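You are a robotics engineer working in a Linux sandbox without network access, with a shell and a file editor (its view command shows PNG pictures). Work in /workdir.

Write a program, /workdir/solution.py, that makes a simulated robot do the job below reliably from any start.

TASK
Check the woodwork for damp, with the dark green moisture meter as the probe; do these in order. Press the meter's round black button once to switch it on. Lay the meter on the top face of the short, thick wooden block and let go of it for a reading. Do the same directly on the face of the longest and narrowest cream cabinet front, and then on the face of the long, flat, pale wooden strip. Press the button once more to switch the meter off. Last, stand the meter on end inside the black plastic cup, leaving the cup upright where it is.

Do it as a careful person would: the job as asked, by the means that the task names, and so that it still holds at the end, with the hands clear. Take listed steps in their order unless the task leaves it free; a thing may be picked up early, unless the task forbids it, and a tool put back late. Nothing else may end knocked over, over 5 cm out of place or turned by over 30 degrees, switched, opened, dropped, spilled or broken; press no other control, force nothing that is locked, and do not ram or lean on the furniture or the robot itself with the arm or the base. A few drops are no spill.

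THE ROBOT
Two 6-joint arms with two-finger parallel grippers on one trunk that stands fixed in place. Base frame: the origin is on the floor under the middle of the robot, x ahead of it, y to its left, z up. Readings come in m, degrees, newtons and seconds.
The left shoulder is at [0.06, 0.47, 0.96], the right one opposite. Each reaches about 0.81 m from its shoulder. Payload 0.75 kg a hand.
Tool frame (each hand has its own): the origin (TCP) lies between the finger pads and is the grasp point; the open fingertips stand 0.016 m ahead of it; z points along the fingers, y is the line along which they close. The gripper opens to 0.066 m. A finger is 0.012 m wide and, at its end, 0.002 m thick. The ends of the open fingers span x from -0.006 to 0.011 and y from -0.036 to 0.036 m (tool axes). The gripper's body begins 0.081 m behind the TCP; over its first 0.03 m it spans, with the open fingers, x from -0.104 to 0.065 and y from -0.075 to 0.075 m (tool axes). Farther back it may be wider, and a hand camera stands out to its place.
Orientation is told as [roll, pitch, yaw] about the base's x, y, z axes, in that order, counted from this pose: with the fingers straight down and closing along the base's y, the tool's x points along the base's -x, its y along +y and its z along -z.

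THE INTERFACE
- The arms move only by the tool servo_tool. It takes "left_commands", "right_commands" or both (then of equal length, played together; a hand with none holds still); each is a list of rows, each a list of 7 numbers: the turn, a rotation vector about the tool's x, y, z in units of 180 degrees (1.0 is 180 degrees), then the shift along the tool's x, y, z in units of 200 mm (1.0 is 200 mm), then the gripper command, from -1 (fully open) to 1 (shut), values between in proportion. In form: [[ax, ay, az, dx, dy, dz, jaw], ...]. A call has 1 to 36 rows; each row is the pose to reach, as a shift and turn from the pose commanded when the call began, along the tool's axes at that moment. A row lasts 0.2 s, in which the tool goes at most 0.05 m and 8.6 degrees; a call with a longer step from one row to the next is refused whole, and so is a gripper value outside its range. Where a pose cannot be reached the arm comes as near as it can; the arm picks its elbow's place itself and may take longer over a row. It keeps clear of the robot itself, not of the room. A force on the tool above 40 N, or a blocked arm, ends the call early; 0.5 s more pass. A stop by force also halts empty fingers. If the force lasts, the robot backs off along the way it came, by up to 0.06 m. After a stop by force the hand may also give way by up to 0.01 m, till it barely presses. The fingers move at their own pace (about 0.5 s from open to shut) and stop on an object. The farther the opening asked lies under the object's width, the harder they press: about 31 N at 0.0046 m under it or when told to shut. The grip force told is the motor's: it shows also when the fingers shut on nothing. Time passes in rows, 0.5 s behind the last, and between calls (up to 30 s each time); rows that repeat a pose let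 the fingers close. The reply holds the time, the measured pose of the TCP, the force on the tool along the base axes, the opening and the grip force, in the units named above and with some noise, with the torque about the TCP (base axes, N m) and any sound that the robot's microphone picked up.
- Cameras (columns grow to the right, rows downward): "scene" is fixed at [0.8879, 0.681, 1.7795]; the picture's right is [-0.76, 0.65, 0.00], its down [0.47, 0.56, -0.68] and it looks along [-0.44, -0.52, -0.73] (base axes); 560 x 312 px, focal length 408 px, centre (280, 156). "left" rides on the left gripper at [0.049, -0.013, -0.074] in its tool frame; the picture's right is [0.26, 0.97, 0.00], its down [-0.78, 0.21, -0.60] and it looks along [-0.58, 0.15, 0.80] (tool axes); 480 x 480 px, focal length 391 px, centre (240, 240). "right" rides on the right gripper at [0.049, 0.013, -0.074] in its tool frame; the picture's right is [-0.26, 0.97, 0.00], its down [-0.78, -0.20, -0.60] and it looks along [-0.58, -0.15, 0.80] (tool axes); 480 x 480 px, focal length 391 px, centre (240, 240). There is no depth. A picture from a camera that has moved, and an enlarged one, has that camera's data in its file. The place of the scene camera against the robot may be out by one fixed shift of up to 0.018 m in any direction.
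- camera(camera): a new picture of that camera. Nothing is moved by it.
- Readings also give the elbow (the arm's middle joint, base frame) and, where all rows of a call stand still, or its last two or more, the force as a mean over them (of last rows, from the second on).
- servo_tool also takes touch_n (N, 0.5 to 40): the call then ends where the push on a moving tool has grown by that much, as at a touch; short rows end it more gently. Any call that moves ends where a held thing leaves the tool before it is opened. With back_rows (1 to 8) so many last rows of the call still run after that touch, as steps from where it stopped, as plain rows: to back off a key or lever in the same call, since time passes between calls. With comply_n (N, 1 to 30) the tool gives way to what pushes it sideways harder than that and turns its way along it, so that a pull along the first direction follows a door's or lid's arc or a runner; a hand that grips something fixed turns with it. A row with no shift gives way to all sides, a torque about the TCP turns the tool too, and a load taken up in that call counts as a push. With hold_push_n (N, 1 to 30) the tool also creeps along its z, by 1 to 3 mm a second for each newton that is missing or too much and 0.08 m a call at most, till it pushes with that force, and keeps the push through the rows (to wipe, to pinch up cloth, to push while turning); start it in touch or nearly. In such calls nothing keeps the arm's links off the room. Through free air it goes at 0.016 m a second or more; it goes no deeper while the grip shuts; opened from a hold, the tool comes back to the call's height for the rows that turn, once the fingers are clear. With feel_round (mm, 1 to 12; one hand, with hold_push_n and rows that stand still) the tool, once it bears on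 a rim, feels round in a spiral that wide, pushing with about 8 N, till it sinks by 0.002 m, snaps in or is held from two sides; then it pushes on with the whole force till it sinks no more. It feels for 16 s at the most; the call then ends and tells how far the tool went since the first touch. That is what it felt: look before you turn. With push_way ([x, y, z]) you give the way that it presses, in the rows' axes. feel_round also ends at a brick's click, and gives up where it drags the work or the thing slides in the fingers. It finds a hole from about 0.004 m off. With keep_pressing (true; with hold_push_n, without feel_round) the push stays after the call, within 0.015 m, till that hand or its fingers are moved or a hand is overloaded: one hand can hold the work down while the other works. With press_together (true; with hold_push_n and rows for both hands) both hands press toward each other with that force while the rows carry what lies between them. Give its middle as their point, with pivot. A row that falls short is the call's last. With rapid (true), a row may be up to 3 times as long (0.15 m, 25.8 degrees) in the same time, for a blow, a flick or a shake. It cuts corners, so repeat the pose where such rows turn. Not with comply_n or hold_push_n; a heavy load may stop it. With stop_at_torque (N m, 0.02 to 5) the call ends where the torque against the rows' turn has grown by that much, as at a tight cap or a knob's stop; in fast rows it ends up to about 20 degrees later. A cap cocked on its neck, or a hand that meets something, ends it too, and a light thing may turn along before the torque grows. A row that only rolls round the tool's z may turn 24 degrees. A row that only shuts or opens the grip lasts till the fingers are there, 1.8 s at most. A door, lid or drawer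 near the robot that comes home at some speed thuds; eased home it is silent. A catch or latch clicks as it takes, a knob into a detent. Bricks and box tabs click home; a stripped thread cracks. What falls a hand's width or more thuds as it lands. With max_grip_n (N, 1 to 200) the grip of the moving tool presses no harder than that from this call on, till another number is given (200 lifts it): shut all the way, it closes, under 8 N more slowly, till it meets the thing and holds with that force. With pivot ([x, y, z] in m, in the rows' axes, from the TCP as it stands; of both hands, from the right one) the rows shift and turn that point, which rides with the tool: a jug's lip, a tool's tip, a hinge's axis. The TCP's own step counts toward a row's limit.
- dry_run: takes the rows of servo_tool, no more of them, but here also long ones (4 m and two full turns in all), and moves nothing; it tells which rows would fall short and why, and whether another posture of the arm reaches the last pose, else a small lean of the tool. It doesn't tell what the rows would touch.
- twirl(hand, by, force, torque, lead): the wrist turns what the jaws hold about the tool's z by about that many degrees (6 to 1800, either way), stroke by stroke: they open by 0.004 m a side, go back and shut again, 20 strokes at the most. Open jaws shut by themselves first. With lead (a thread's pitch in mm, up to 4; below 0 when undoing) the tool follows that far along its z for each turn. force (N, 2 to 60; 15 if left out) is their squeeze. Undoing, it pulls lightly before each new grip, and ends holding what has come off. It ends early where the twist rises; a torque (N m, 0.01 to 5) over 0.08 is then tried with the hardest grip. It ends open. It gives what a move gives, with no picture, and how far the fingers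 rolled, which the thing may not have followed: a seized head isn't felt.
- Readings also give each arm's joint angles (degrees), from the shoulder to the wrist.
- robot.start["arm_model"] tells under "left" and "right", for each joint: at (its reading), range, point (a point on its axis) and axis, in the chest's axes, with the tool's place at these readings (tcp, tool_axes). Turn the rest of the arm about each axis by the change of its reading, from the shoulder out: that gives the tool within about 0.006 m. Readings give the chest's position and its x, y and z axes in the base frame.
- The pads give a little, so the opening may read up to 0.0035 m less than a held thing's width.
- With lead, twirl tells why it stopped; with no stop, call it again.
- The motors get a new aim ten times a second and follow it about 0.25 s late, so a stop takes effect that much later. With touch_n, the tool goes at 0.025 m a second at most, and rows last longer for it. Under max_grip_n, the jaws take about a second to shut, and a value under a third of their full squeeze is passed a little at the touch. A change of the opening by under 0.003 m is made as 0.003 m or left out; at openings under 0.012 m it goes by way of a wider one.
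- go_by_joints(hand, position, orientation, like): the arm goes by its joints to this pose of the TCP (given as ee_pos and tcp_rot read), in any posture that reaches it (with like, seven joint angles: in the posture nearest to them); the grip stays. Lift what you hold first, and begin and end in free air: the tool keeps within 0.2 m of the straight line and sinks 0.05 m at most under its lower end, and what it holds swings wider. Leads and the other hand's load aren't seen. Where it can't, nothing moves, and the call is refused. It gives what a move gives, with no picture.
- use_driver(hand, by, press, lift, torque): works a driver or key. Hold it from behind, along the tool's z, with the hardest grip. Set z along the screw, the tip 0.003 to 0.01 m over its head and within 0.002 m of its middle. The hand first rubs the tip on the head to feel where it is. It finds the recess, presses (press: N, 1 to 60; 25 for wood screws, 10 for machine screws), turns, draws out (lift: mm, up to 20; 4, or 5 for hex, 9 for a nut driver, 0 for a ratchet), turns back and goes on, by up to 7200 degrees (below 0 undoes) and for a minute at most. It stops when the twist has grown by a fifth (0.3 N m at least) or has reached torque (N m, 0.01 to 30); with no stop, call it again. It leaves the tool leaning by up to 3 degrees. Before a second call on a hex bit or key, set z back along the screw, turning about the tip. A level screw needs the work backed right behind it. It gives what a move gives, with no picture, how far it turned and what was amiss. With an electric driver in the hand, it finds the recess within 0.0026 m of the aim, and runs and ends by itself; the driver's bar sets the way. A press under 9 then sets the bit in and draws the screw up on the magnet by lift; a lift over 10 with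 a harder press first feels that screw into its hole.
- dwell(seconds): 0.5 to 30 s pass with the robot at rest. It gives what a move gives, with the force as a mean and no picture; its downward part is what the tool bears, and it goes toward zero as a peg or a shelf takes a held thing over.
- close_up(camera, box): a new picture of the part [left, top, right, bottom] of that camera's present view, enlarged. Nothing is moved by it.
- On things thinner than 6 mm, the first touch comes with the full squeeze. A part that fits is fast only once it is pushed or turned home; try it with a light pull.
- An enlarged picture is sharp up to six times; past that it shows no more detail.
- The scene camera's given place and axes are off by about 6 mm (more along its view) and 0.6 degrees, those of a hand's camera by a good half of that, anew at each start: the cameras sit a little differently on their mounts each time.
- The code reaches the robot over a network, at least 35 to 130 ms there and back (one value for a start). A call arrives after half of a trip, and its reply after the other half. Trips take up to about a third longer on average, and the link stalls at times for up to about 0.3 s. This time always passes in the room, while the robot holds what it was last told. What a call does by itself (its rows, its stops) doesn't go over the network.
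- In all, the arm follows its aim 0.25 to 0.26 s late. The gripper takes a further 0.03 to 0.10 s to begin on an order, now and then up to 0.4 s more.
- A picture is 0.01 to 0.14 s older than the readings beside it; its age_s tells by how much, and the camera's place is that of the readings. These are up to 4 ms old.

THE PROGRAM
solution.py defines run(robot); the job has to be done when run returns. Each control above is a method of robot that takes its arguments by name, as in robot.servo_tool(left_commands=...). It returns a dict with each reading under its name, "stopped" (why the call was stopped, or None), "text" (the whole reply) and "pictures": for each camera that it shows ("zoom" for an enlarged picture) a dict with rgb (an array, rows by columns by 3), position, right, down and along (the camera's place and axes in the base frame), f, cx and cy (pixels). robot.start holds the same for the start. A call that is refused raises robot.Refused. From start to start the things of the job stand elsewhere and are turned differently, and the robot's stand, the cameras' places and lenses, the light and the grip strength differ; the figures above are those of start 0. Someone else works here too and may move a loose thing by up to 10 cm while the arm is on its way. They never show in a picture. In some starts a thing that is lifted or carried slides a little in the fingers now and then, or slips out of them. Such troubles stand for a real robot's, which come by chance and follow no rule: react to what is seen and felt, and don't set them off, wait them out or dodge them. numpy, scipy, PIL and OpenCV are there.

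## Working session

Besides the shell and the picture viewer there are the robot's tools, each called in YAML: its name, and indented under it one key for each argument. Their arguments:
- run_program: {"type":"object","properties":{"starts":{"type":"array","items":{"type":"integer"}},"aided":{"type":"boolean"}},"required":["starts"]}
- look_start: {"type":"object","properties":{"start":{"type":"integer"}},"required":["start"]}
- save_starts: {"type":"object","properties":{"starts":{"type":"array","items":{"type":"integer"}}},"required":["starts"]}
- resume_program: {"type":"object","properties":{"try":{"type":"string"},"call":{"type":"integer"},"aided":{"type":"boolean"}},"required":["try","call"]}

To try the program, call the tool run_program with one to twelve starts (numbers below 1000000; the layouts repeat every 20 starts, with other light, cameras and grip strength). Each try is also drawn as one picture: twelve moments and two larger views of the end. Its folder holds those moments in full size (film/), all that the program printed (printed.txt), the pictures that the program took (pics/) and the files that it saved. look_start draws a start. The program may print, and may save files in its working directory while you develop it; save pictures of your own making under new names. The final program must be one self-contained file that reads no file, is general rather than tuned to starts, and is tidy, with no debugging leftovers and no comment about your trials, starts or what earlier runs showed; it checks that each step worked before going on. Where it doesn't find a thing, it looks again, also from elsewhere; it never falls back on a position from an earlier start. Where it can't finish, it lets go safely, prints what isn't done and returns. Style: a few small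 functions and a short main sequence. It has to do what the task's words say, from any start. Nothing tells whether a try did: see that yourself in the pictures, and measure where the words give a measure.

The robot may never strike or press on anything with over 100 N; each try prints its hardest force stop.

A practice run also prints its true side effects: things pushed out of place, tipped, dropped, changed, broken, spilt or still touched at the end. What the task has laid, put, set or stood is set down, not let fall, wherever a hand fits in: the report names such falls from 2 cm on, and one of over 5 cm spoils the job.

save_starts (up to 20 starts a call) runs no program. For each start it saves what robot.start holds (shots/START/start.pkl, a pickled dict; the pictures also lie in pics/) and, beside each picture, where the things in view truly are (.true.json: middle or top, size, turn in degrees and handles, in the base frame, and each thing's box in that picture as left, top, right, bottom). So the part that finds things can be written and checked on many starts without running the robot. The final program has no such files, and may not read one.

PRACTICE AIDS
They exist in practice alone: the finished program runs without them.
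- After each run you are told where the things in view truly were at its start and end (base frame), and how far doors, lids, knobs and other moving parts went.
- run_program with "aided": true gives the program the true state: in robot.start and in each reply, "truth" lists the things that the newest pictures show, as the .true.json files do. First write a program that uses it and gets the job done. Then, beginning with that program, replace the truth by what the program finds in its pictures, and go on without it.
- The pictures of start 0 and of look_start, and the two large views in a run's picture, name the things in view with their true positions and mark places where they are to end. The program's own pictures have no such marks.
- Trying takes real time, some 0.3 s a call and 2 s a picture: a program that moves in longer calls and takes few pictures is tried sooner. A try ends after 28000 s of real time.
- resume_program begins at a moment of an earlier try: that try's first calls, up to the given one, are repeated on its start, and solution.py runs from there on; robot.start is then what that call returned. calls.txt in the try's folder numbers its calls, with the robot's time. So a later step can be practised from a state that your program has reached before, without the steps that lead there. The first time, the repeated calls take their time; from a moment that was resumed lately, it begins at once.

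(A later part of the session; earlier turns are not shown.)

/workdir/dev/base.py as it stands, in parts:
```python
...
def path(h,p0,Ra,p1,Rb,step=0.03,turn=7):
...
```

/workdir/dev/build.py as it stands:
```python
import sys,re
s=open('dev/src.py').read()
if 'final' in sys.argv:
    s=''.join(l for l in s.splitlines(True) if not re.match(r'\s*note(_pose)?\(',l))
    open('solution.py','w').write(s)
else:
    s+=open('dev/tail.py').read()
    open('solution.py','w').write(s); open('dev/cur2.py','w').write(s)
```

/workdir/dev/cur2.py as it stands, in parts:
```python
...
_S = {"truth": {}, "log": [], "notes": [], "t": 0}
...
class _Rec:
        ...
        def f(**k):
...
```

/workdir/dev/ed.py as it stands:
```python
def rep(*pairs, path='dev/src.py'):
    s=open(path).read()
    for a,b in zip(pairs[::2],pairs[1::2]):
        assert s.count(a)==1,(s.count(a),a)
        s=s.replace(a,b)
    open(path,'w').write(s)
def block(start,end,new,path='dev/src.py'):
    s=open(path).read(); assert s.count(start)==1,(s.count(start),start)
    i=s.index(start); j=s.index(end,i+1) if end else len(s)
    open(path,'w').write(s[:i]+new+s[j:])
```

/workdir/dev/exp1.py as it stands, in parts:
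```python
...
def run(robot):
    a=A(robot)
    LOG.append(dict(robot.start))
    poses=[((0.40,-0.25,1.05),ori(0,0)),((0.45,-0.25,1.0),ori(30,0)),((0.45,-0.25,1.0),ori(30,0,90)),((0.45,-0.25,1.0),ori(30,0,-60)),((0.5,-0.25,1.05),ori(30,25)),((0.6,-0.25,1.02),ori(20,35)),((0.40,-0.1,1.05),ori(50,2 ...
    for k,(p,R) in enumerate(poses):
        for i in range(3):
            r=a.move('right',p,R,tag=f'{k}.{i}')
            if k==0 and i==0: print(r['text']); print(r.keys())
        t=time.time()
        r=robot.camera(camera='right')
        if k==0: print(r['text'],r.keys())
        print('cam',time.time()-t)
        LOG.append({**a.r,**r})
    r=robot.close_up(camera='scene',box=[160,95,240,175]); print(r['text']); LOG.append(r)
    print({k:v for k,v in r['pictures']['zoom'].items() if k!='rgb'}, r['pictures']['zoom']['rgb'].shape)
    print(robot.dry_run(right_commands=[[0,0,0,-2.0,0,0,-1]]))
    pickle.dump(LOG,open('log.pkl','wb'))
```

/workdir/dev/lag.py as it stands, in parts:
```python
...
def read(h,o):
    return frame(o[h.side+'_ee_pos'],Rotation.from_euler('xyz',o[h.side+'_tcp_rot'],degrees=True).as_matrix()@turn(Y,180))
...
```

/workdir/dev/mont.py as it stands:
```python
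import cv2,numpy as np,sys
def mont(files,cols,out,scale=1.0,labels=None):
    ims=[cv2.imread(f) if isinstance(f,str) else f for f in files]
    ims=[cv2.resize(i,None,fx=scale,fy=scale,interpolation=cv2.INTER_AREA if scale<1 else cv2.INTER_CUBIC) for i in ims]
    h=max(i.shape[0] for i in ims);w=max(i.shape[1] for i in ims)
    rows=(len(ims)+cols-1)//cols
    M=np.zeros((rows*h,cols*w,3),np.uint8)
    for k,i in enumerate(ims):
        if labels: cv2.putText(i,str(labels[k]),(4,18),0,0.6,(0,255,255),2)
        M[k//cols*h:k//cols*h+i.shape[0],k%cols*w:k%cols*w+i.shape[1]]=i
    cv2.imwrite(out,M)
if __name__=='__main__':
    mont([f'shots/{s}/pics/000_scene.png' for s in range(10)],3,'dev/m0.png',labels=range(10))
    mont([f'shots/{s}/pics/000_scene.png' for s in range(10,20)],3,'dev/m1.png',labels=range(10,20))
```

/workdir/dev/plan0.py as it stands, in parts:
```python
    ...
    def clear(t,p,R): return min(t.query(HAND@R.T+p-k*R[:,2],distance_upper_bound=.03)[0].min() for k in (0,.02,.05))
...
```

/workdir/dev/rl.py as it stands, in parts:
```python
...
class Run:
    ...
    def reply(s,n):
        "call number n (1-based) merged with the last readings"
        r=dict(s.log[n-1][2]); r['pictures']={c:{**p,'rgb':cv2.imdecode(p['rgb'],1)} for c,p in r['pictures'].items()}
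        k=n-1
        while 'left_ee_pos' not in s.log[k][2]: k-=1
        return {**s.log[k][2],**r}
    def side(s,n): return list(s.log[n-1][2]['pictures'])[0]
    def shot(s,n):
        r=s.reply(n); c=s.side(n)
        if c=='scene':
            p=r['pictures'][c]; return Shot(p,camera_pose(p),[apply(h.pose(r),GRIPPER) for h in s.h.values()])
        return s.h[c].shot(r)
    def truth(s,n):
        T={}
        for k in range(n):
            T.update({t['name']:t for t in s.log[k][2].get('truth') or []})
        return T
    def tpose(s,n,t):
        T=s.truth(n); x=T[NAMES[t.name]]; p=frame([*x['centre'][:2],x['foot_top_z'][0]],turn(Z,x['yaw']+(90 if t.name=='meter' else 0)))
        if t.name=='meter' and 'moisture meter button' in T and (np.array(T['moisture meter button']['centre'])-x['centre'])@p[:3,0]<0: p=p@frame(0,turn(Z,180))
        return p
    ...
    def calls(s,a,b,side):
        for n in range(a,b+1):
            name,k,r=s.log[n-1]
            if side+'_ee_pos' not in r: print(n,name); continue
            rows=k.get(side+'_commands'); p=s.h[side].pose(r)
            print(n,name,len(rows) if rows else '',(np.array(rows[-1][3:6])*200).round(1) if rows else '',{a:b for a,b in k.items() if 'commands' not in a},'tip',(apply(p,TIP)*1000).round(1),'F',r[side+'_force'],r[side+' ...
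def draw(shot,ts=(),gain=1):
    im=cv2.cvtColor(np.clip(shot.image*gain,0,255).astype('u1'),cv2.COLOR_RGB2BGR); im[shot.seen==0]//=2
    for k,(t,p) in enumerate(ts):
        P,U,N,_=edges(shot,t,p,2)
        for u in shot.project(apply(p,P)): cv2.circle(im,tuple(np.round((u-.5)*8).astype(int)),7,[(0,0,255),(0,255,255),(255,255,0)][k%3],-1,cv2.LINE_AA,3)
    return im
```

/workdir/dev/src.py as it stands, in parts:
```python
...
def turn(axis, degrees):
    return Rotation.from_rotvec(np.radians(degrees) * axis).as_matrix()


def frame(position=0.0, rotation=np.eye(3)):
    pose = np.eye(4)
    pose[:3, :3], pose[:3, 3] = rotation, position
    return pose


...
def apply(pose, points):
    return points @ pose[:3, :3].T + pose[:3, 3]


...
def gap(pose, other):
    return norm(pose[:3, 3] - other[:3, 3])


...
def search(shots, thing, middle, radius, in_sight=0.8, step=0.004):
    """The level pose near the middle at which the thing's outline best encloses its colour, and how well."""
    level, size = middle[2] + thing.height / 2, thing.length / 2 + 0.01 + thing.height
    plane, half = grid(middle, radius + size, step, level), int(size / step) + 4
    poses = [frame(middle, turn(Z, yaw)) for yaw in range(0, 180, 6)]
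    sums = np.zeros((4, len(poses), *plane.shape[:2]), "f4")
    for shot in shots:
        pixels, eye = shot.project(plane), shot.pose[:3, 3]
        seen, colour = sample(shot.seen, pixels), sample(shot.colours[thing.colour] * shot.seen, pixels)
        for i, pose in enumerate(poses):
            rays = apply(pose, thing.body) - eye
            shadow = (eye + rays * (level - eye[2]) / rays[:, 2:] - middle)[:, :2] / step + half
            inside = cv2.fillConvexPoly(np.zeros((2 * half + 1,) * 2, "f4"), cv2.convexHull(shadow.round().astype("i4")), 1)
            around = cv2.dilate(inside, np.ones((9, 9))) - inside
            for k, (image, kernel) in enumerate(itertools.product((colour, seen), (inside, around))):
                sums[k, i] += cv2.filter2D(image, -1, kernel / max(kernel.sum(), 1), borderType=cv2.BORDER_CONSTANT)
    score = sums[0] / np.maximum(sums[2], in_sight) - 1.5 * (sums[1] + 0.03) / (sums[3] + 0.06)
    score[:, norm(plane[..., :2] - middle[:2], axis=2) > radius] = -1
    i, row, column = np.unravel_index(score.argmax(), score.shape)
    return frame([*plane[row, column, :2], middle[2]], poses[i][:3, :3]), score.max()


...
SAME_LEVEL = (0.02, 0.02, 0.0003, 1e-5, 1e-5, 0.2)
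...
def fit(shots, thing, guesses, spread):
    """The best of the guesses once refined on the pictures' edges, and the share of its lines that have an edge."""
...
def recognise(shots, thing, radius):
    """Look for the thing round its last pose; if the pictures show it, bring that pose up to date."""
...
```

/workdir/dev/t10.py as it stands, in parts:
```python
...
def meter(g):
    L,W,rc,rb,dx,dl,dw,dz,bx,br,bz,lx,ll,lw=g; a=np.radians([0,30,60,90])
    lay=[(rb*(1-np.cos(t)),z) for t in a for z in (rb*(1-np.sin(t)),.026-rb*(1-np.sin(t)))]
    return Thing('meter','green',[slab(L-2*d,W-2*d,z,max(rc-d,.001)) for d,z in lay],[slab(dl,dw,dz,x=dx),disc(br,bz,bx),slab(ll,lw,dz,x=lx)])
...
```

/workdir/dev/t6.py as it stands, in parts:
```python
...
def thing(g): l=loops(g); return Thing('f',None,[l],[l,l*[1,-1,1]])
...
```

```bash
cd /workdir && for s in 120 126; do grep -A36 "== the reading on the block" runs/022_start$s/notes.txt | cut -c1-170; echo; done; grep -B8 -A8 MISHAP runs/022_start122/notes.txt | cut -c1-170; grep STOP runs/022*/notes.txt
```

```text
[63 137s] == the reading on the block
[65 138s] rec meter [0.52]
[65 138s]     meter q 0.74 at [ 0.452 -0.256  0.873] yaw 147 err [-3.9  1.6  1.7] -0.2 tilt 0
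[68 143s] rec block [0.65]
[68 143s]     block q 0.97 at [ 0.679 -0.269  0.875] yaw 168 err [-2.7  0.8 -1.7] 0.5 tilt 0
[69 143s] plan right block 1.8 lean 32 tip [0.    0.    0.009] posture [  0.57 -21.01  58.13  42.24]
[72 148s]     meter q 0.84 at [ 0.451 -0.253  0.871] yaw 147 err [-4.5  5.2 -0.2] -0.3 tilt 0
[78 157s] sink 1 [ 0.1 -1.7  1.1] [1.5, 2.0, 5.5]
[84 166s] watch block 0.66 0.66 [-4. -4.]
[86 167s] hold 0.66 [ 3.3 -0.3  1.4] [-0.2  4.1  0.6]
[86 167s]     meter q 0.66 at [ 0.678 -0.271  0.952] yaw 169 err [-9.3  2.4  0.7] -0.1 tilt 1
[91 175s] sink 4 [ 2.7 -0.4  2.5] [21.3, 10.9, 12.3]
[98 185s]     meter q 0.72 at [ 0.686 -0.27   0.91 ] yaw 168 err [-5.5  2.3  0.8] 0.2 tilt 0
[98 185s] laid [ 6.2 -0.4  2.5]
[98 185s] == the reading on the cabinet front
[101 191s] rec meter [0.5]
[101 191s]     meter q 0.57 at [ 0.649 -0.263  0.91 ] yaw -12 err [-41.8   8.7   0.9] -0.4 tilt 0
[101 191s] rec meter [0.52 0.53 0.5  0.42 0.35]
[101 191s]     meter q 0.60 at [ 0.649 -0.263  0.912] yaw -12 err [-42.3   8.6   2.5] -0.4 tilt 0
[101 191s] plan right cabinet front 66.3 lean 26 tip [0.    0.    0.009] posture [  0.46  20.97  40.54 -45.6 ]
[104 197s]     meter q 0.63 at [ 0.687 -0.271  0.907] yaw -12 err [-4.1  1.5 -2.1] 0.0 tilt 0
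[104 197s] MISHAP the meter is not where it was
[109 206s] rec meter [0.52]
[109 206s]     meter q 0.56 at [ 0.65  -0.263  0.907] yaw -12 err [-40.6   9.1  -2. ] -0.3 tilt 0
[109 206s] rec meter [0.52 0.55 0.52 0.43 0.37]
[109 206s]     meter q 0.63 at [ 0.649 -0.263  0.911] yaw -13 err [-42.2   8.6   2.4] -0.6 tilt 0
[109 206s] plan right cabinet front 66.3 lean 26 tip [0.    0.    0.009] posture [  0.46  20.97  40.54 -45.6 ]
[112 212s]     meter q 0.56 at [ 0.653 -0.263  0.912] yaw -10 err [-38.4   8.6   3.1] 2.0 tilt 0
[112 212s] MISHAP the meter is not where it was
[117 221s] rec meter [0.48]
[117 221s]     meter q 0.85 at [ 0.688 -0.272  0.911] yaw 168 err [-3.4  0.4  2.4] 0.3 tilt 0
[117 221s] plan right cabinet front 70.3 lean 32 tip [0.    0.    0.009] posture [  0.45  29.22  35.15 -52.53]
[120 226s]     meter q 0.75 at [ 0.685 -0.27   0.909] yaw 169 err [-5.7  2.1  0.5] 0.5 tilt 0
[125 234s] sink -6 [ 1.  -1.1  1.4] [13.3, 6.5, 4.9]
[131 245s] hold 0.78 [-2.3 -0.1 -1. ] [ 0.   0.6 -0.7]
[131 245s]     meter q 0.78 at [0.309 0.014 0.926] yaw -92 err [-2.1  0.7  1.8] -0.1 tilt 2
[139 256s] sink 15 [1.1 2.8 1.7] [0.1, -0.7, 13.9]

[63 136s] == the reading on the block
[65 137s] rec meter [0.52]
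[65 137s]     meter q 0.77 at [ 0.405 -0.355  0.871] yaw 135 err [ 2.3  0.2 -0.2] -0.1 tilt 0
[68 142s] rec block [0.51]
[68 142s]     block q 0.99 at [ 0.727 -0.318  0.876] yaw 152 err [ 3.7  0.2 -0.5] -0.1 tilt 0
[69 142s] plan right block 17.7 lean 32 tip [ 0.036 -0.     0.009] posture [  0.57 -19.86  57.    39.54]
[72 148s]     meter q 0.71 at [ 0.407 -0.358  0.868] yaw 135 err [ 4.2 -2.5 -2.7] -0.0 tilt 0
[78 157s] sink 0 [-0.  -0.3 -1.5] [1.3, 2.6, 7.1]
[84 167s] watch block 0.75 0.75 [ 0. -4.]
[86 169s] hold 0.76 [1.6 0.1 2.4] [ 0.3 -0.4 -0.5]
[86 169s]     meter q 0.76 at [ 0.727 -0.317  0.943] yaw 167 err [ 3.9 -0.6 -0.1] -0.8 tilt 1
[95 180s] sink 17 [ 3.  -0.   0.2] [18.8, 7.3, 12.5]
[102 190s]     meter q 0.84 at [ 0.73  -0.319  0.907] yaw 168 err [ 5.1 -0.8 -1.6] 0.7 tilt 0
[102 190s] laid [ 3.4 -1.  -1.1]
[102 190s] == the reading on the cabinet front
[105 196s] rec meter [0.42]
[105 196s]     meter q 0.54 at [ 0.691 -0.309  0.907] yaw -13 err [-34.1   8.8  -1.5] 0.1 tilt 0
[105 196s] rec meter [0.45 0.45 0.42 0.34 0.31]
[105 196s]     meter q 0.59 at [ 0.689 -0.31   0.913] yaw -14 err [-36.2   8.1   3.8] -0.6 tilt 0
[105 196s] plan right cabinet front 66.1 lean 26 tip [-0.036  0.     0.009] posture [  0.44  22.52  39.8  -48.91]
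[108 202s]     meter q 0.72 at [ 0.728 -0.318  0.907] yaw -13 err [ 3.1  0.4 -2.2] -0.4 tilt 0
[108 202s] MISHAP the meter is not where it was
[113 211s] rec meter [0.41]
[113 211s]     meter q 0.50 at [ 0.691 -0.309  0.907] yaw -13 err [-34.    9.   -2.2] -0.4 tilt 0
[113 211s] rec meter [0.42 0.44 0.41 0.33 0.29]
[113 211s]     meter q 0.56 at [ 0.689 -0.31   0.913] yaw -13 err [-36.5   8.    3.5] -0.3 tilt 0
[113 211s] plan right cabinet front 66.1 lean 26 tip [-0.036  0.     0.009] posture [  0.44  22.52  39.8  -48.91]
[116 217s]     meter q 0.72 at [ 0.727 -0.317  0.907] yaw -13 err [ 2.   0.6 -1.7] -0.2 tilt 0
[116 217s] MISHAP the meter is not where it was
[121 226s] rec meter [0.41]
[121 226s]     meter q 0.52 at [ 0.691 -0.31   0.907] yaw -13 err [-34.    8.   -1.6] 0.5 tilt 0
[121 226s] rec meter [0.44 0.46 0.41 0.34 0.29]
[121 226s]     meter q 0.59 at [ 0.689 -0.31   0.912] yaw -13 err [-35.9   7.8   3.4] -0.3 tilt 0
[121 226s] plan right cabinet front 66.1 lean 26 tip [-0.036  0.     0.009] posture [  0.44  22.52  39.8  -48.91]
[124 233s]     meter q 0.59 at [ 0.724 -0.317  0.908] yaw -13 err [-0.7  1.3 -0.7] -0.0 tilt 0
[124 233s] MISHAP the meter is not where it was
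[129 242s] rec meter [0.35]

[194 308s] sink 10 [-0.5 -2.4 -0.7] [12.0, -11.3, 13.4]
[201 318s]     meter q 0.86 at [ 0.413 -0.006  0.884] yaw 89 err [-4.2  2.9  2.4] 1.3 tilt 0
[201 318s] laid [-0.6 -1.5  1. ]
[202 323s] == switching the meter off
[206 329s] rec meter [0.62]
[206 329s]     meter q 0.68 at [ 0.416 -0.005  0.884] yaw 89 err [-0.7  3.5  2.4] 1.1 tilt 0
[206 329s] display 0.19
[209 334s]     meter q 0.61 at [ 0.413 -0.006  0.878] yaw 88 err [-3.8  2.6 -4.1] 0.3 tilt 0
[209 334s] MISHAP the meter is not where it was
[214 343s] rec meter [0.62]
[214 343s]     meter q 0.69 at [ 0.417 -0.006  0.884] yaw 89 err [-0.   3.4  2.3] 0.6 tilt 0
[214 343s] display 0.22
[217 348s]     meter q 0.69 at [ 0.415 -0.005  0.873] yaw 88 err [-1.8  3.6 -9.3] 0.0 tilt 0
[221 355s] sink -3 [-0.5 -0.1 13.1] [6.9, 9.9, 4.2]
[222 357s] heard click
[226 364s] rec meter [0.68]
[226 364s]     meter q 0.55 at [ 0.416 -0.005  0.873] yaw 92 err [-0.9  3.  -9.2] 3.0 tilt 0
runs/022_start120/notes.txt:[58 129s] STOP stopped in row 5 (right hand): the force on the tool passed its limit at 40 N (the readings are from
runs/022_start124/notes.txt:[249 400s] STOP stopped in row 7 (right hand): the held thing left the tool; the commanded pose is now the measured 
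runs/022_start126/notes.txt:[58 128s] STOP stopped in row 5 (right hand): the force on the tool passed its limit at 40 N (the readings are from
runs/022_start132/notes.txt:[114 207s] STOP stopped in row 5 (right hand): the held thing left the tool; the commanded pose is now the measured 
```

```bash
cd /workdir && python3 - <<'E'
import sys; sys.path.insert(0,'dev')
from rl import *
ims=[]
for nm,ns in (('022_start120',(101,104)),('022_start126',(105,)),('022_start122',(209,217,226))):
    r=Run(nm); b=r.b
    for n in ns: ims.append(draw(r.shot(n),[(b.meter,r.tpose(n,b.meter))],gain=1.3))
    if nm!='022_start122': r.calls(53,60,'right')
cv2.imwrite('dev/o.png',np.vstack([np.hstack(ims[:3]),np.hstack(ims[3:])]))
E
```

```text
53 camera
54 servo_tool 5 [0. 0. 0.] {} tip [ 442.9 -246.2  993.1] F [-10.2, -6.9, -3.8] 0.0  
55 servo_tool 6 [ 1.5  3.7 56.4] {} tip [ 443.9 -244.6  940.7] F [2.2, 0.6, 6.0] 0.0  
56 servo_tool 4 [ 1.2  0.7 12. ] {} tip [ 441.6 -244.1  926.1] F [-12.5, -6.6, -2.7] 0.0  
57 servo_tool 4 [-0.6 -0.8 12. ] {} tip [ 443.7 -243.   916.5] F [2.0, 1.0, 6.2] 0.0  
58 servo_tool 7 [ -1.2  -1.5 -54.1] {} tip [ 444.6 -242.9  891.2] F [3.9, 1.6, 3.2] 0.0002 stopped in row 5 (right hand): the force on the tool passed its limit  click
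59 servo_tool 7 [  0.3  -2.4 -65.5] {} tip [ 441.7 -246.1  942.4] F [0.9, -0.9, -8.9] 0.0  
60 servo_tool 5 [0. 0. 0.] {} tip [ 441.7 -245.8  945.6] F [6.8, 3.2, -4.7] 0.0658  
53 camera
54 servo_tool 5 [0. 0. 0.] {} tip [ 399.7 -342.   991.7] F [-6.0, -2.7, -1.7] 0.0  
55 servo_tool 6 [ 0.6 -3.1 56.8] {} tip [ 400.9 -343.   939.2] F [2.8, -0.2, 6.4] 0.0  
56 servo_tool 4 [ 1.8  0.2 12. ] {} tip [ 398.6 -343.2  927. ] F [2.6, -0.3, 7.2] 0.0  
57 servo_tool 4 [-0.4 -0.1 12. ] {} tip [ 398.7 -342.7  915.1] F [3.0, -0.2, 7.3] 0.0  
58 servo_tool 7 [  1.6   1.3 -53.8] {} tip [ 399.5 -342.   891.3] F [-2.7, -2.1, -0.6] 0.0001 stopped in row 5 (right hand): the force on the tool passed its limit  click
59 servo_tool 7 [  2.1   0.5 -63.6] {} tip [ 395.8 -344.2  944.3] F [-1.1, 1.3, -10.1] 0.0  
60 servo_tool 5 [0. 0. 0.] {} tip [ 396.7 -344.1  946.6] F [-1.6, 0.1, -7.8] 0.0657  
```

View /workdir/dev/o.png

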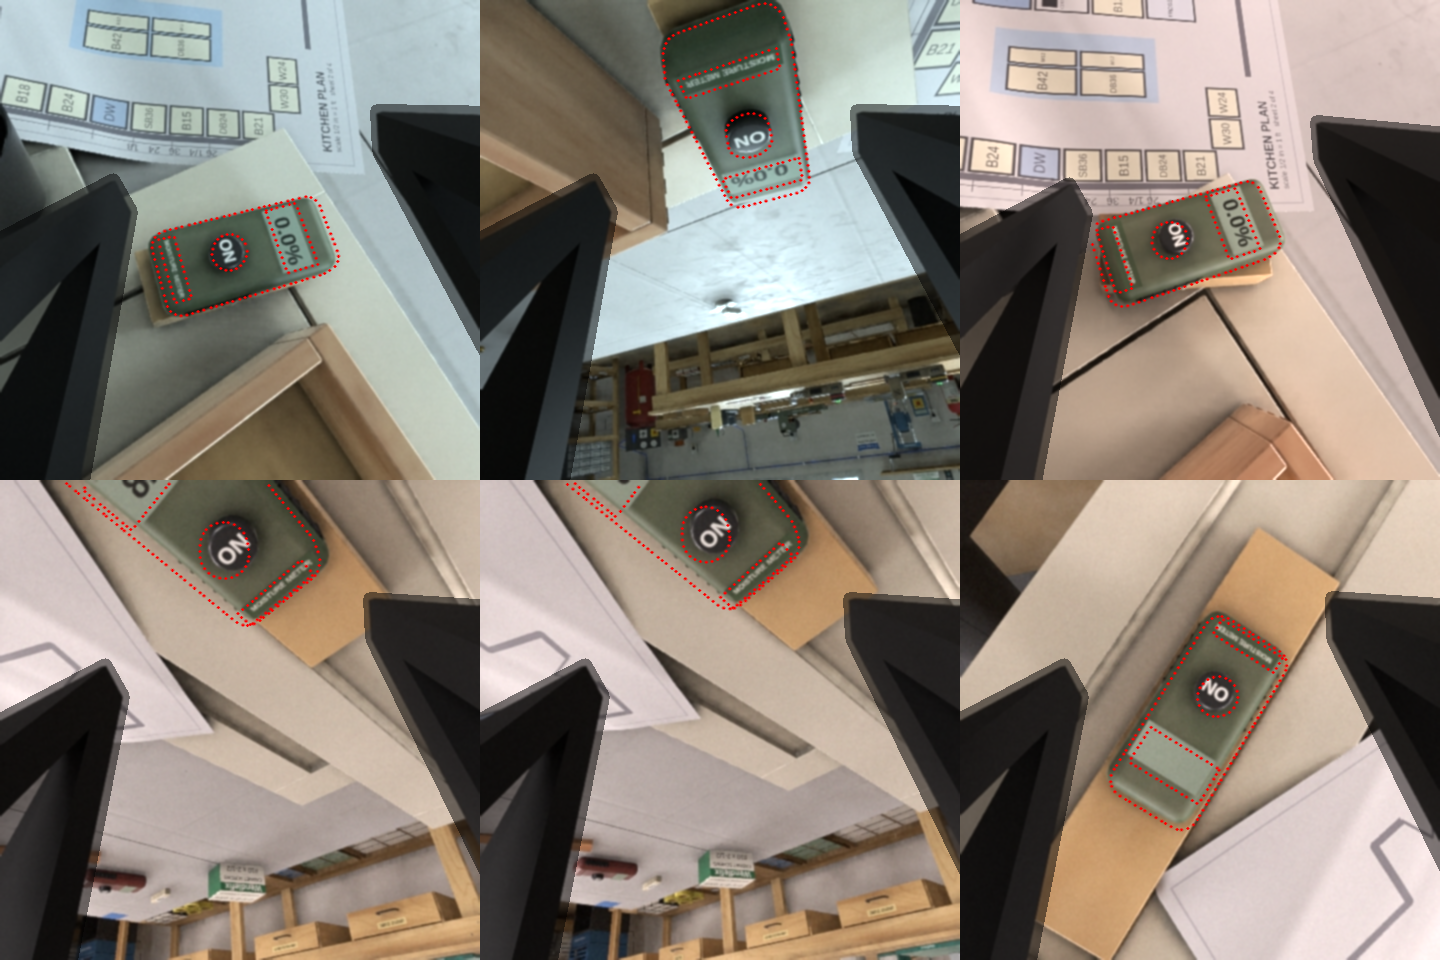

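```bash
cd /workdir && python3 - <<'E'
import sys; sys.path.insert(0,'dev')
from rl import *
ims=[]
for nm,n in (('022_start120',101),('022_start126',105)):
    r=Run(nm); b=r.b; s=r.shot(n); tp=r.tpose(n,b.meter)
    g,sc=search([s],b.meter,tp[:3,3],.13)
    print((inv(tp)@g)[:3,3].round(3),sc)
    for yaw in (0,180):
        for sl in (-.03,-.015,0,.015,.03):
            p,q=fit([s],b.meter,[g@frame(sl*X,turn(Z,yaw))],SAME_LEVEL); print(yaw,sl,((inv(tp)@p)[:3,3]*1000).round(),round((inv(tp)@p)[0,0]),round(q,2))
    ims+= [draw(s,[(b.meter,g)],gain=1.3),cv2.cvtColor((s.colours['green']*255).astype('u1'),cv2.COLOR_GRAY2BGR)]
cv2.imwrite('dev/o.png',np.vstack([np.hstack(ims[:2]),np.hstack(ims[2:])]))
E
```

```text
[0.045 0.001 0.   ] 0.49381122
0 -0.03 [17.  0. -0.] 1 0.55
0 -0.015 [27.  0. -0.] 1 0.53
0 0 [42.  0. -0.] 1 0.56
0 0.015 [64. -0.  0.] 1 0.55
0 0.03 [70.  0.  0.] 1 0.53
180 -0.03 [13.  0. -0.] -1 0.43
180 -0.015 [30.  0.  0.] -1 0.62
180 0 [42.  0.  0.] -1 0.56
180 0.015 [59. -0.  0.] -1 0.39
180 0.03 [75.  0. -0.] -1 0.51
[0.037 0.    0.   ] 0.40182185
0 -0.03 [11. -1. -0.] 1 0.54
0 -0.015 [21. -1. -0.] 1 0.52
0 0 [36. -1.  0.] 1 0.54
0 0.015 [58. -0.  0.] 1 0.51
0 0.03 [64. -0.  0.] 1 0.51
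180 -0.03 [ 5. -1. -0.] -1 0.48
180 -0.015 [24. -0.  0.] -1 0.57
180 0 [36. -0.  0.] -1 0.54
180 0.015 [49. -0. -0.] -1 0.42
180 0.03 [67.  1. -0.] -1 0.47
```

View /workdir/dev/o.png

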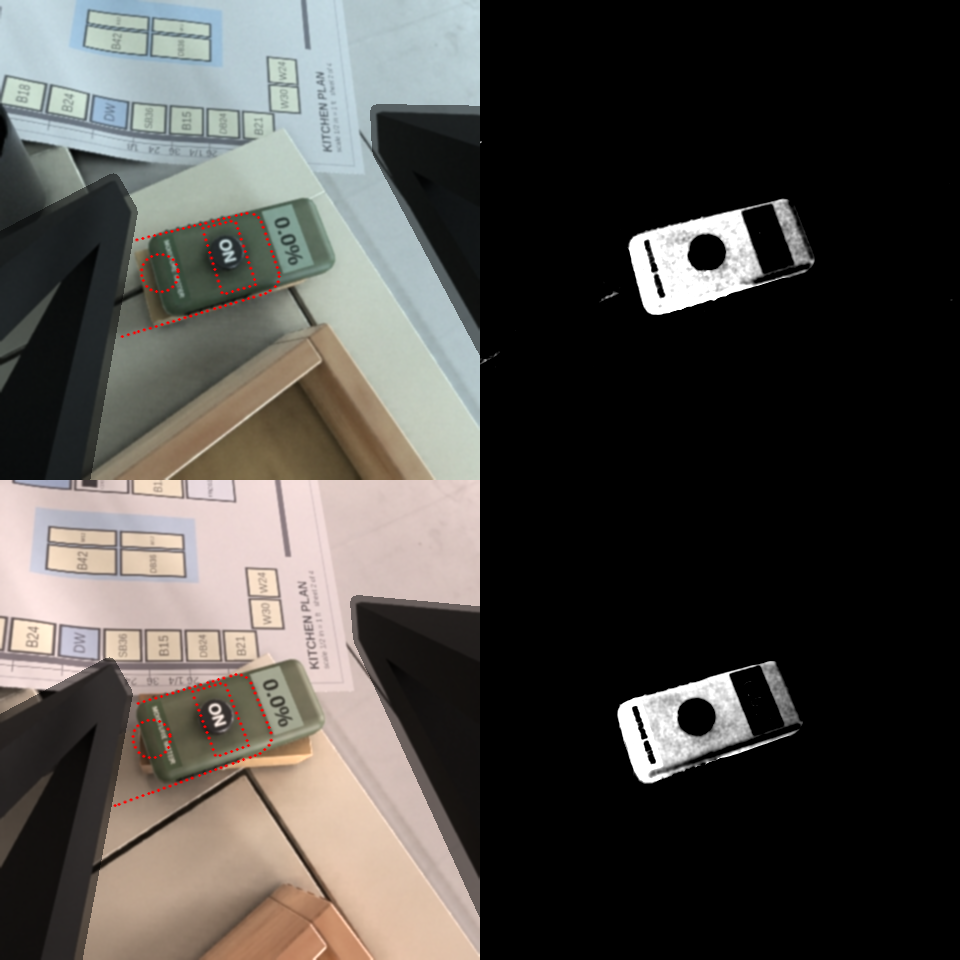

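```bash
cd /workdir && cat > dev/t25.py <<'E'
import sys,re; sys.path.insert(0,'dev')
from rl import *
from multiprocessing import Pool
cv2.setNumThreads(1)
def one(f):
    L=open(f'runs/{f}/notes.txt').read().splitlines(); r=Run(f); b=r.b; out=[]; rng=np.random.default_rng(0)
    ns=sorted({int(l[1:].split()[0]) for l in L if 'rec meter' in l})[1:]
    for n in ns:
        if r.log[n-1][0]!='camera' or r.side(n)=='scene': continue
        if r.truth(n)['moisture meter']['tilt']>5: continue
        tp=r.tpose(n,b.meter); s=r.shot(n); b.meter.pose=frame([*rng.uniform(-.03,.03,2),rng.normal()*.002])@tp
        g,sc=search([s],b.meter,b.meter.pose[:3,3],.13)
        cur2._S['notes'].clear(); ok=recognise([s],b.meter,.13); q=float(cur2._S['notes'][-1].split(' q ')[1].split()[0]) if ' q ' in cur2._S['notes'][-1] else 0
        out.append((f,n,gap(g,tp),sc,ok,q,gap(b.meter.pose,tp),(inv(tp)@b.meter.pose)[0,0],len(cur2._S['notes'])))
    return out
if __name__=='__main__':
    names=[f[5:] for a in sys.argv[1:] for f in sorted(glob.glob(f'runs/{a}*'))]
    with Pool(2) as P: R=sum(P.map(one,names),[])
    A=np.array([x[2:] for x in R],float)
    print(len(R),'guess gap pct',np.percentile(A[:,0],(50,90,99,100)).round(3),'score',np.percentile(A[:,1],(0,5,50)).round(2),'q',np.percentile(A[:,3],(0,5,50)).round(2),'second round',(A[:,6]>2).sum())
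    for x in R:
        if not x[4] or x[6]>.012 or x[7]<.9: print(x[0],x[1],np.round(np.array(x[2:],float),3))
E
python3 dev/t25.py 018 021 022
python3 - <<'E'
import sys; sys.path.insert(0,'dev')
from ed import *
rep('''        for i, pose in enumerate(poses):
            rays = apply(pose, thing.body) - eye''','''        if any(shade for _, shade in thing.marks):
            colour = cv2.morphologyEx(colour, cv2.MORPH_CLOSE, np.ones((7, 7))) * seen
        for i, pose in enumerate(poses):
            rays = apply(pose, thing.body) - eye''')
E
python3 dev/build.py; python3 dev/t25.py 018 021 022
```

```text
334 guess gap pct [0.004 0.009 0.038 0.046] score [0.35 0.47 0.55] q [0.58 0.69 0.77] second round 13
018_start61 139 [0.012 0.574 1.    0.76  0.015 1.    4.   ]
018_start79 143 [0.011 0.561 1.    0.74  0.013 1.    2.   ]
021_start103 231 [0.011 0.671 1.    0.77  0.012 1.    2.   ]
021_start119 137 [0.011 0.539 1.    0.7   0.013 1.    2.   ]
022_start120 101 [ 0.046  0.487  1.     0.6    0.043 -1.     4.   ]
022_start120 109 [ 0.044  0.519  1.     0.63   0.043 -1.     4.   ]
022_start124 257 [0.019 0.486 1.    0.68  0.022 1.    4.   ]
022_start126 105 [ 0.039  0.402  1.     0.6    0.037 -1.     4.   ]
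022_start126 113 [ 0.04   0.406  1.     0.58   0.037 -1.     4.   ]
022_start126 121 [ 0.037  0.411  1.     0.59   0.037 -1.     4.   ]
022_start128 102 [ 0.037  0.46   1.     0.61   0.036 -1.     4.   ]
334 guess gap pct [0.004 0.008 0.012 0.019] score [0.54 0.67 0.77] q [0.66 0.7  0.77] second round 9
018_start61 139 [0.012 0.799 1.    0.76  0.015 1.    4.   ]
018_start79 143 [0.011 0.786 1.    0.74  0.013 1.    2.   ]
021_start103 231 [0.011 0.845 1.    0.77  0.012 1.    2.   ]
021_start119 137 [0.011 0.8   1.    0.7   0.013 1.    2.   ]
022_start124 257 [0.019 0.582 1.    0.68  0.022 1.    4.   ]
```

```bash
cd /workdir && grep -c STOP runs/019*/notes.txt runs/020*/notes.txt; cat > dev/t26.py <<'E'
import sys,re; sys.path.insert(0,'dev')
from rl import *
rows=[]
for f in [f[5:] for a in sys.argv[1:] for f in sorted(glob.glob(f'runs/{a}*'))]:
    r=Run(f); H=r.h['right']
    for n,(name,k,o) in enumerate(r.log,1):
        c=k.get('right_commands')
        if c and c[0][6]>0 and len(c)>4 and c[-3]==c[-4] and any(c[-3][3:6]):
            p=H.pose(r.reply(n-1)); tip=apply(p,np.array([.007,0,.016])); depth=norm(c[-3][3:6])*200
            T=r.truth(n); bt=T['moisture meter button']['foot_top_z'][1] if 'moisture meter button' in T else np.nan
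            rows.append((norm((tip-H.shoulder)[:2]),depth-(tip[2]-bt)*1000,depth,bool(o['stopped']),o.get('heard') or '',f[4:],n,np.degrees(np.arccos(-p[2,2]))))
for x in sorted(rows): print(f"r{x[0]:.2f} beyond {x[1]:.0f} depth {x[2]:.0f} lean {x[7]:.0f}",'STOP' if x[3] else '',x[4],x[5])
E
python3 dev/t26.py 021 022
```

```text
runs/019_start42/notes.txt:0
runs/019_start55/notes.txt:0
runs/019_start65/notes.txt:0
runs/019_start68/notes.txt:0
runs/019_start71/notes.txt:7
runs/019_start74/notes.txt:8
runs/019_start75/notes.txt:0
runs/019_start77/notes.txt:0
runs/020_start80/notes.txt:0
runs/020_start83/notes.txt:0
runs/020_start84/notes.txt:0
runs/020_start89/notes.txt:2
runs/020_start90/notes.txt:0
runs/020_start92/notes.txt:2Traceback (most recent call last):
  File "/workdir/dev/t26.py", line 10, in <module>
    T=r.truth(n); bt=T['moisture meter button']['foot_top_z'][1] if 'moisture meter button' in T else np.nan
                     ~~~~~~~~~~~~~~~~~~~~~~~~~~^^^^^^^^^^^^^^
KeyError: 'foot_top_z'
```

```bash
cd /workdir && sed -i "s/T\['moisture meter button'\]\['foot_top_z'\]\[1\] if 'moisture meter button' in T else np.nan/T['moisture meter']['centre'][2]+.022/" dev/t26.py && python3 dev/t26.py 021 022; grep STOP runs/019*/notes.txt runs/020*/notes.txt | cut -c1-100
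```

```text
r0.36 beyond 16 depth 36 lean 0 STOP click start126
r0.36 beyond 20 depth 37 lean 0  click start121
r0.38 beyond 16 depth 36 lean 0  click start128
r0.40 beyond 19 depth 37 lean 0  click start115
r0.41 beyond 9 depth 35 lean 0  click start112
r0.41 beyond 14 depth 35 lean 0  click start132
r0.44 beyond 16 depth 36 lean 0  click start100
r0.44 beyond 16 depth 36 lean 0  click start129
r0.44 beyond 15 depth 36 lean 0  click start109
r0.44 beyond 14 depth 36 lean 0 STOP click start120
r0.45 beyond 16 depth 37 lean 0  click start125
r0.45 beyond 17 depth 36 lean 0  click start105
r0.45 beyond 17 depth 38 lean 0  click start130
r0.45 beyond 16 depth 36 lean 0  click start110
r0.48 beyond 15 depth 37 lean 0  click start127
r0.48 beyond 14 depth 37 lean 0  click start107
r0.50 beyond 18 depth 36 lean 0  click start117
r0.51 beyond 17 depth 40 lean 0  click start119
r0.55 beyond 17 depth 35 lean 15  click start104
r0.55 beyond 22 depth 36 lean 15  click start122
r0.55 beyond 24 depth 35 lean 15  click start102
r0.55 beyond 18 depth 36 lean 15  click start124
r0.58 beyond 16 depth 33 lean 14  click start129
r0.58 beyond 18 depth 34 lean 15  click start126
r0.58 beyond 16 depth 33 lean 15  click start109
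r0.58 beyond 20 depth 36 lean 15  click start121
r0.58 beyond 15 depth 36 lean 15  click start115
r0.58 beyond 18 depth 33 lean 15  click start128
r0.58 beyond 13 depth 35 lean 15  click start103
r0.58 beyond 24 depth 34 lean 15  click start119
r0.58 beyond 19 depth 34 lean 15  click start123
r0.59 beyond 17 depth 34 lean 15  click start120
r0.60 beyond 18 depth 34 lean 15  click start100
r0.60 beyond 25 depth 29 lean 15  click start122
r0.60 beyond 26 depth 37 lean 14  click start132
r0.61 beyond 17 depth 26 lean 14  click start107
r0.61 beyond 20 depth 39 lean 15  click start124
r0.61 beyond 23 depth 37 lean 14  click start127
r0.61 beyond 27 depth 25 lean 14  click start102
r0.61 beyond 25 depth 37 lean 15  click start104
r0.61 beyond 18 depth 36 lean 30  click start123
r0.62 beyond 19 depth 38 lean 30  click start130
r0.62 beyond 19 depth 37 lean 30  click start110
r0.62 beyond 17 depth 37 lean 30  click start103
r0.63 beyond 18 depth 36 lean 30  click start125
r0.63 beyond 18 depth 38 lean 30  click start105
r0.64 beyond 22 depth 36 lean 30  click start117
runs/019_start71/notes.txt:[109 196s] STOP stopped in row 5 (right hand): the force on the tool pass
runs/019_start71/notes.txt:[180 294s] STOP stopped in row 5 (right hand): the force on the tool pass
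runs/019_start71/notes.txt:[221 356s] STOP stopped in row 5 (right hand): the force on the tool pass
runs/019_start71/notes.txt:[302 476s] STOP stopped in row 5 (right hand): the force on the tool pass
runs/019_start71/notes.txt:[359 568s] STOP stopped in row 6 (right hand): the force on the tool pass
runs/019_start71/notes.txt:[430 682s] STOP stopped in row 5 (right hand): the force on the tool pass
runs/019_start71/notes.txt:[503 798s] STOP stopped in row 5 (right hand): the force on the tool pass
runs/019_start74/notes.txt:[83 156s] STOP stopped in row 5 (right hand): the force on the tool passe
runs/019_start74/notes.txt:[388 608s] STOP stopped in row 5 (right hand): the force on the tool pass
runs/019_start74/notes.txt:[404 633s] STOP stopped in row 5 (right hand): the force on the tool pass
runs/019_start74/notes.txt:[446 696s] STOP stopped in row 5 (right hand): the force on the tool pass
runs/019_start74/notes.txt:[462 719s] STOP stopped in row 5 (right hand): the force on the tool pass
runs/019_start74/notes.txt:[478 742s] STOP stopped in row 5 (right hand): the force on the tool pass
runs/019_start74/notes.txt:[505 780s] STOP stopped in row 6 (right hand): the force on the tool pass
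runs/019_start74/notes.txt:[519 806s] STOP stopped in row 5 (right hand): the force on the tool pass
runs/020_start89/notes.txt:[129 236s] STOP stopped in row 4 (right hand): the held thing left the to
runs/020_start89/notes.txt:[130 237s] STOP stopped in row 1 (right hand): the held thing left the to
runs/020_start92/notes.txt:[105 198s] STOP stopped in row 5 (right hand): the force on the tool pass
runs/020_start92/notes.txt:[111 206s] STOP stopped in row 5 (right hand): the force on the tool pass
```

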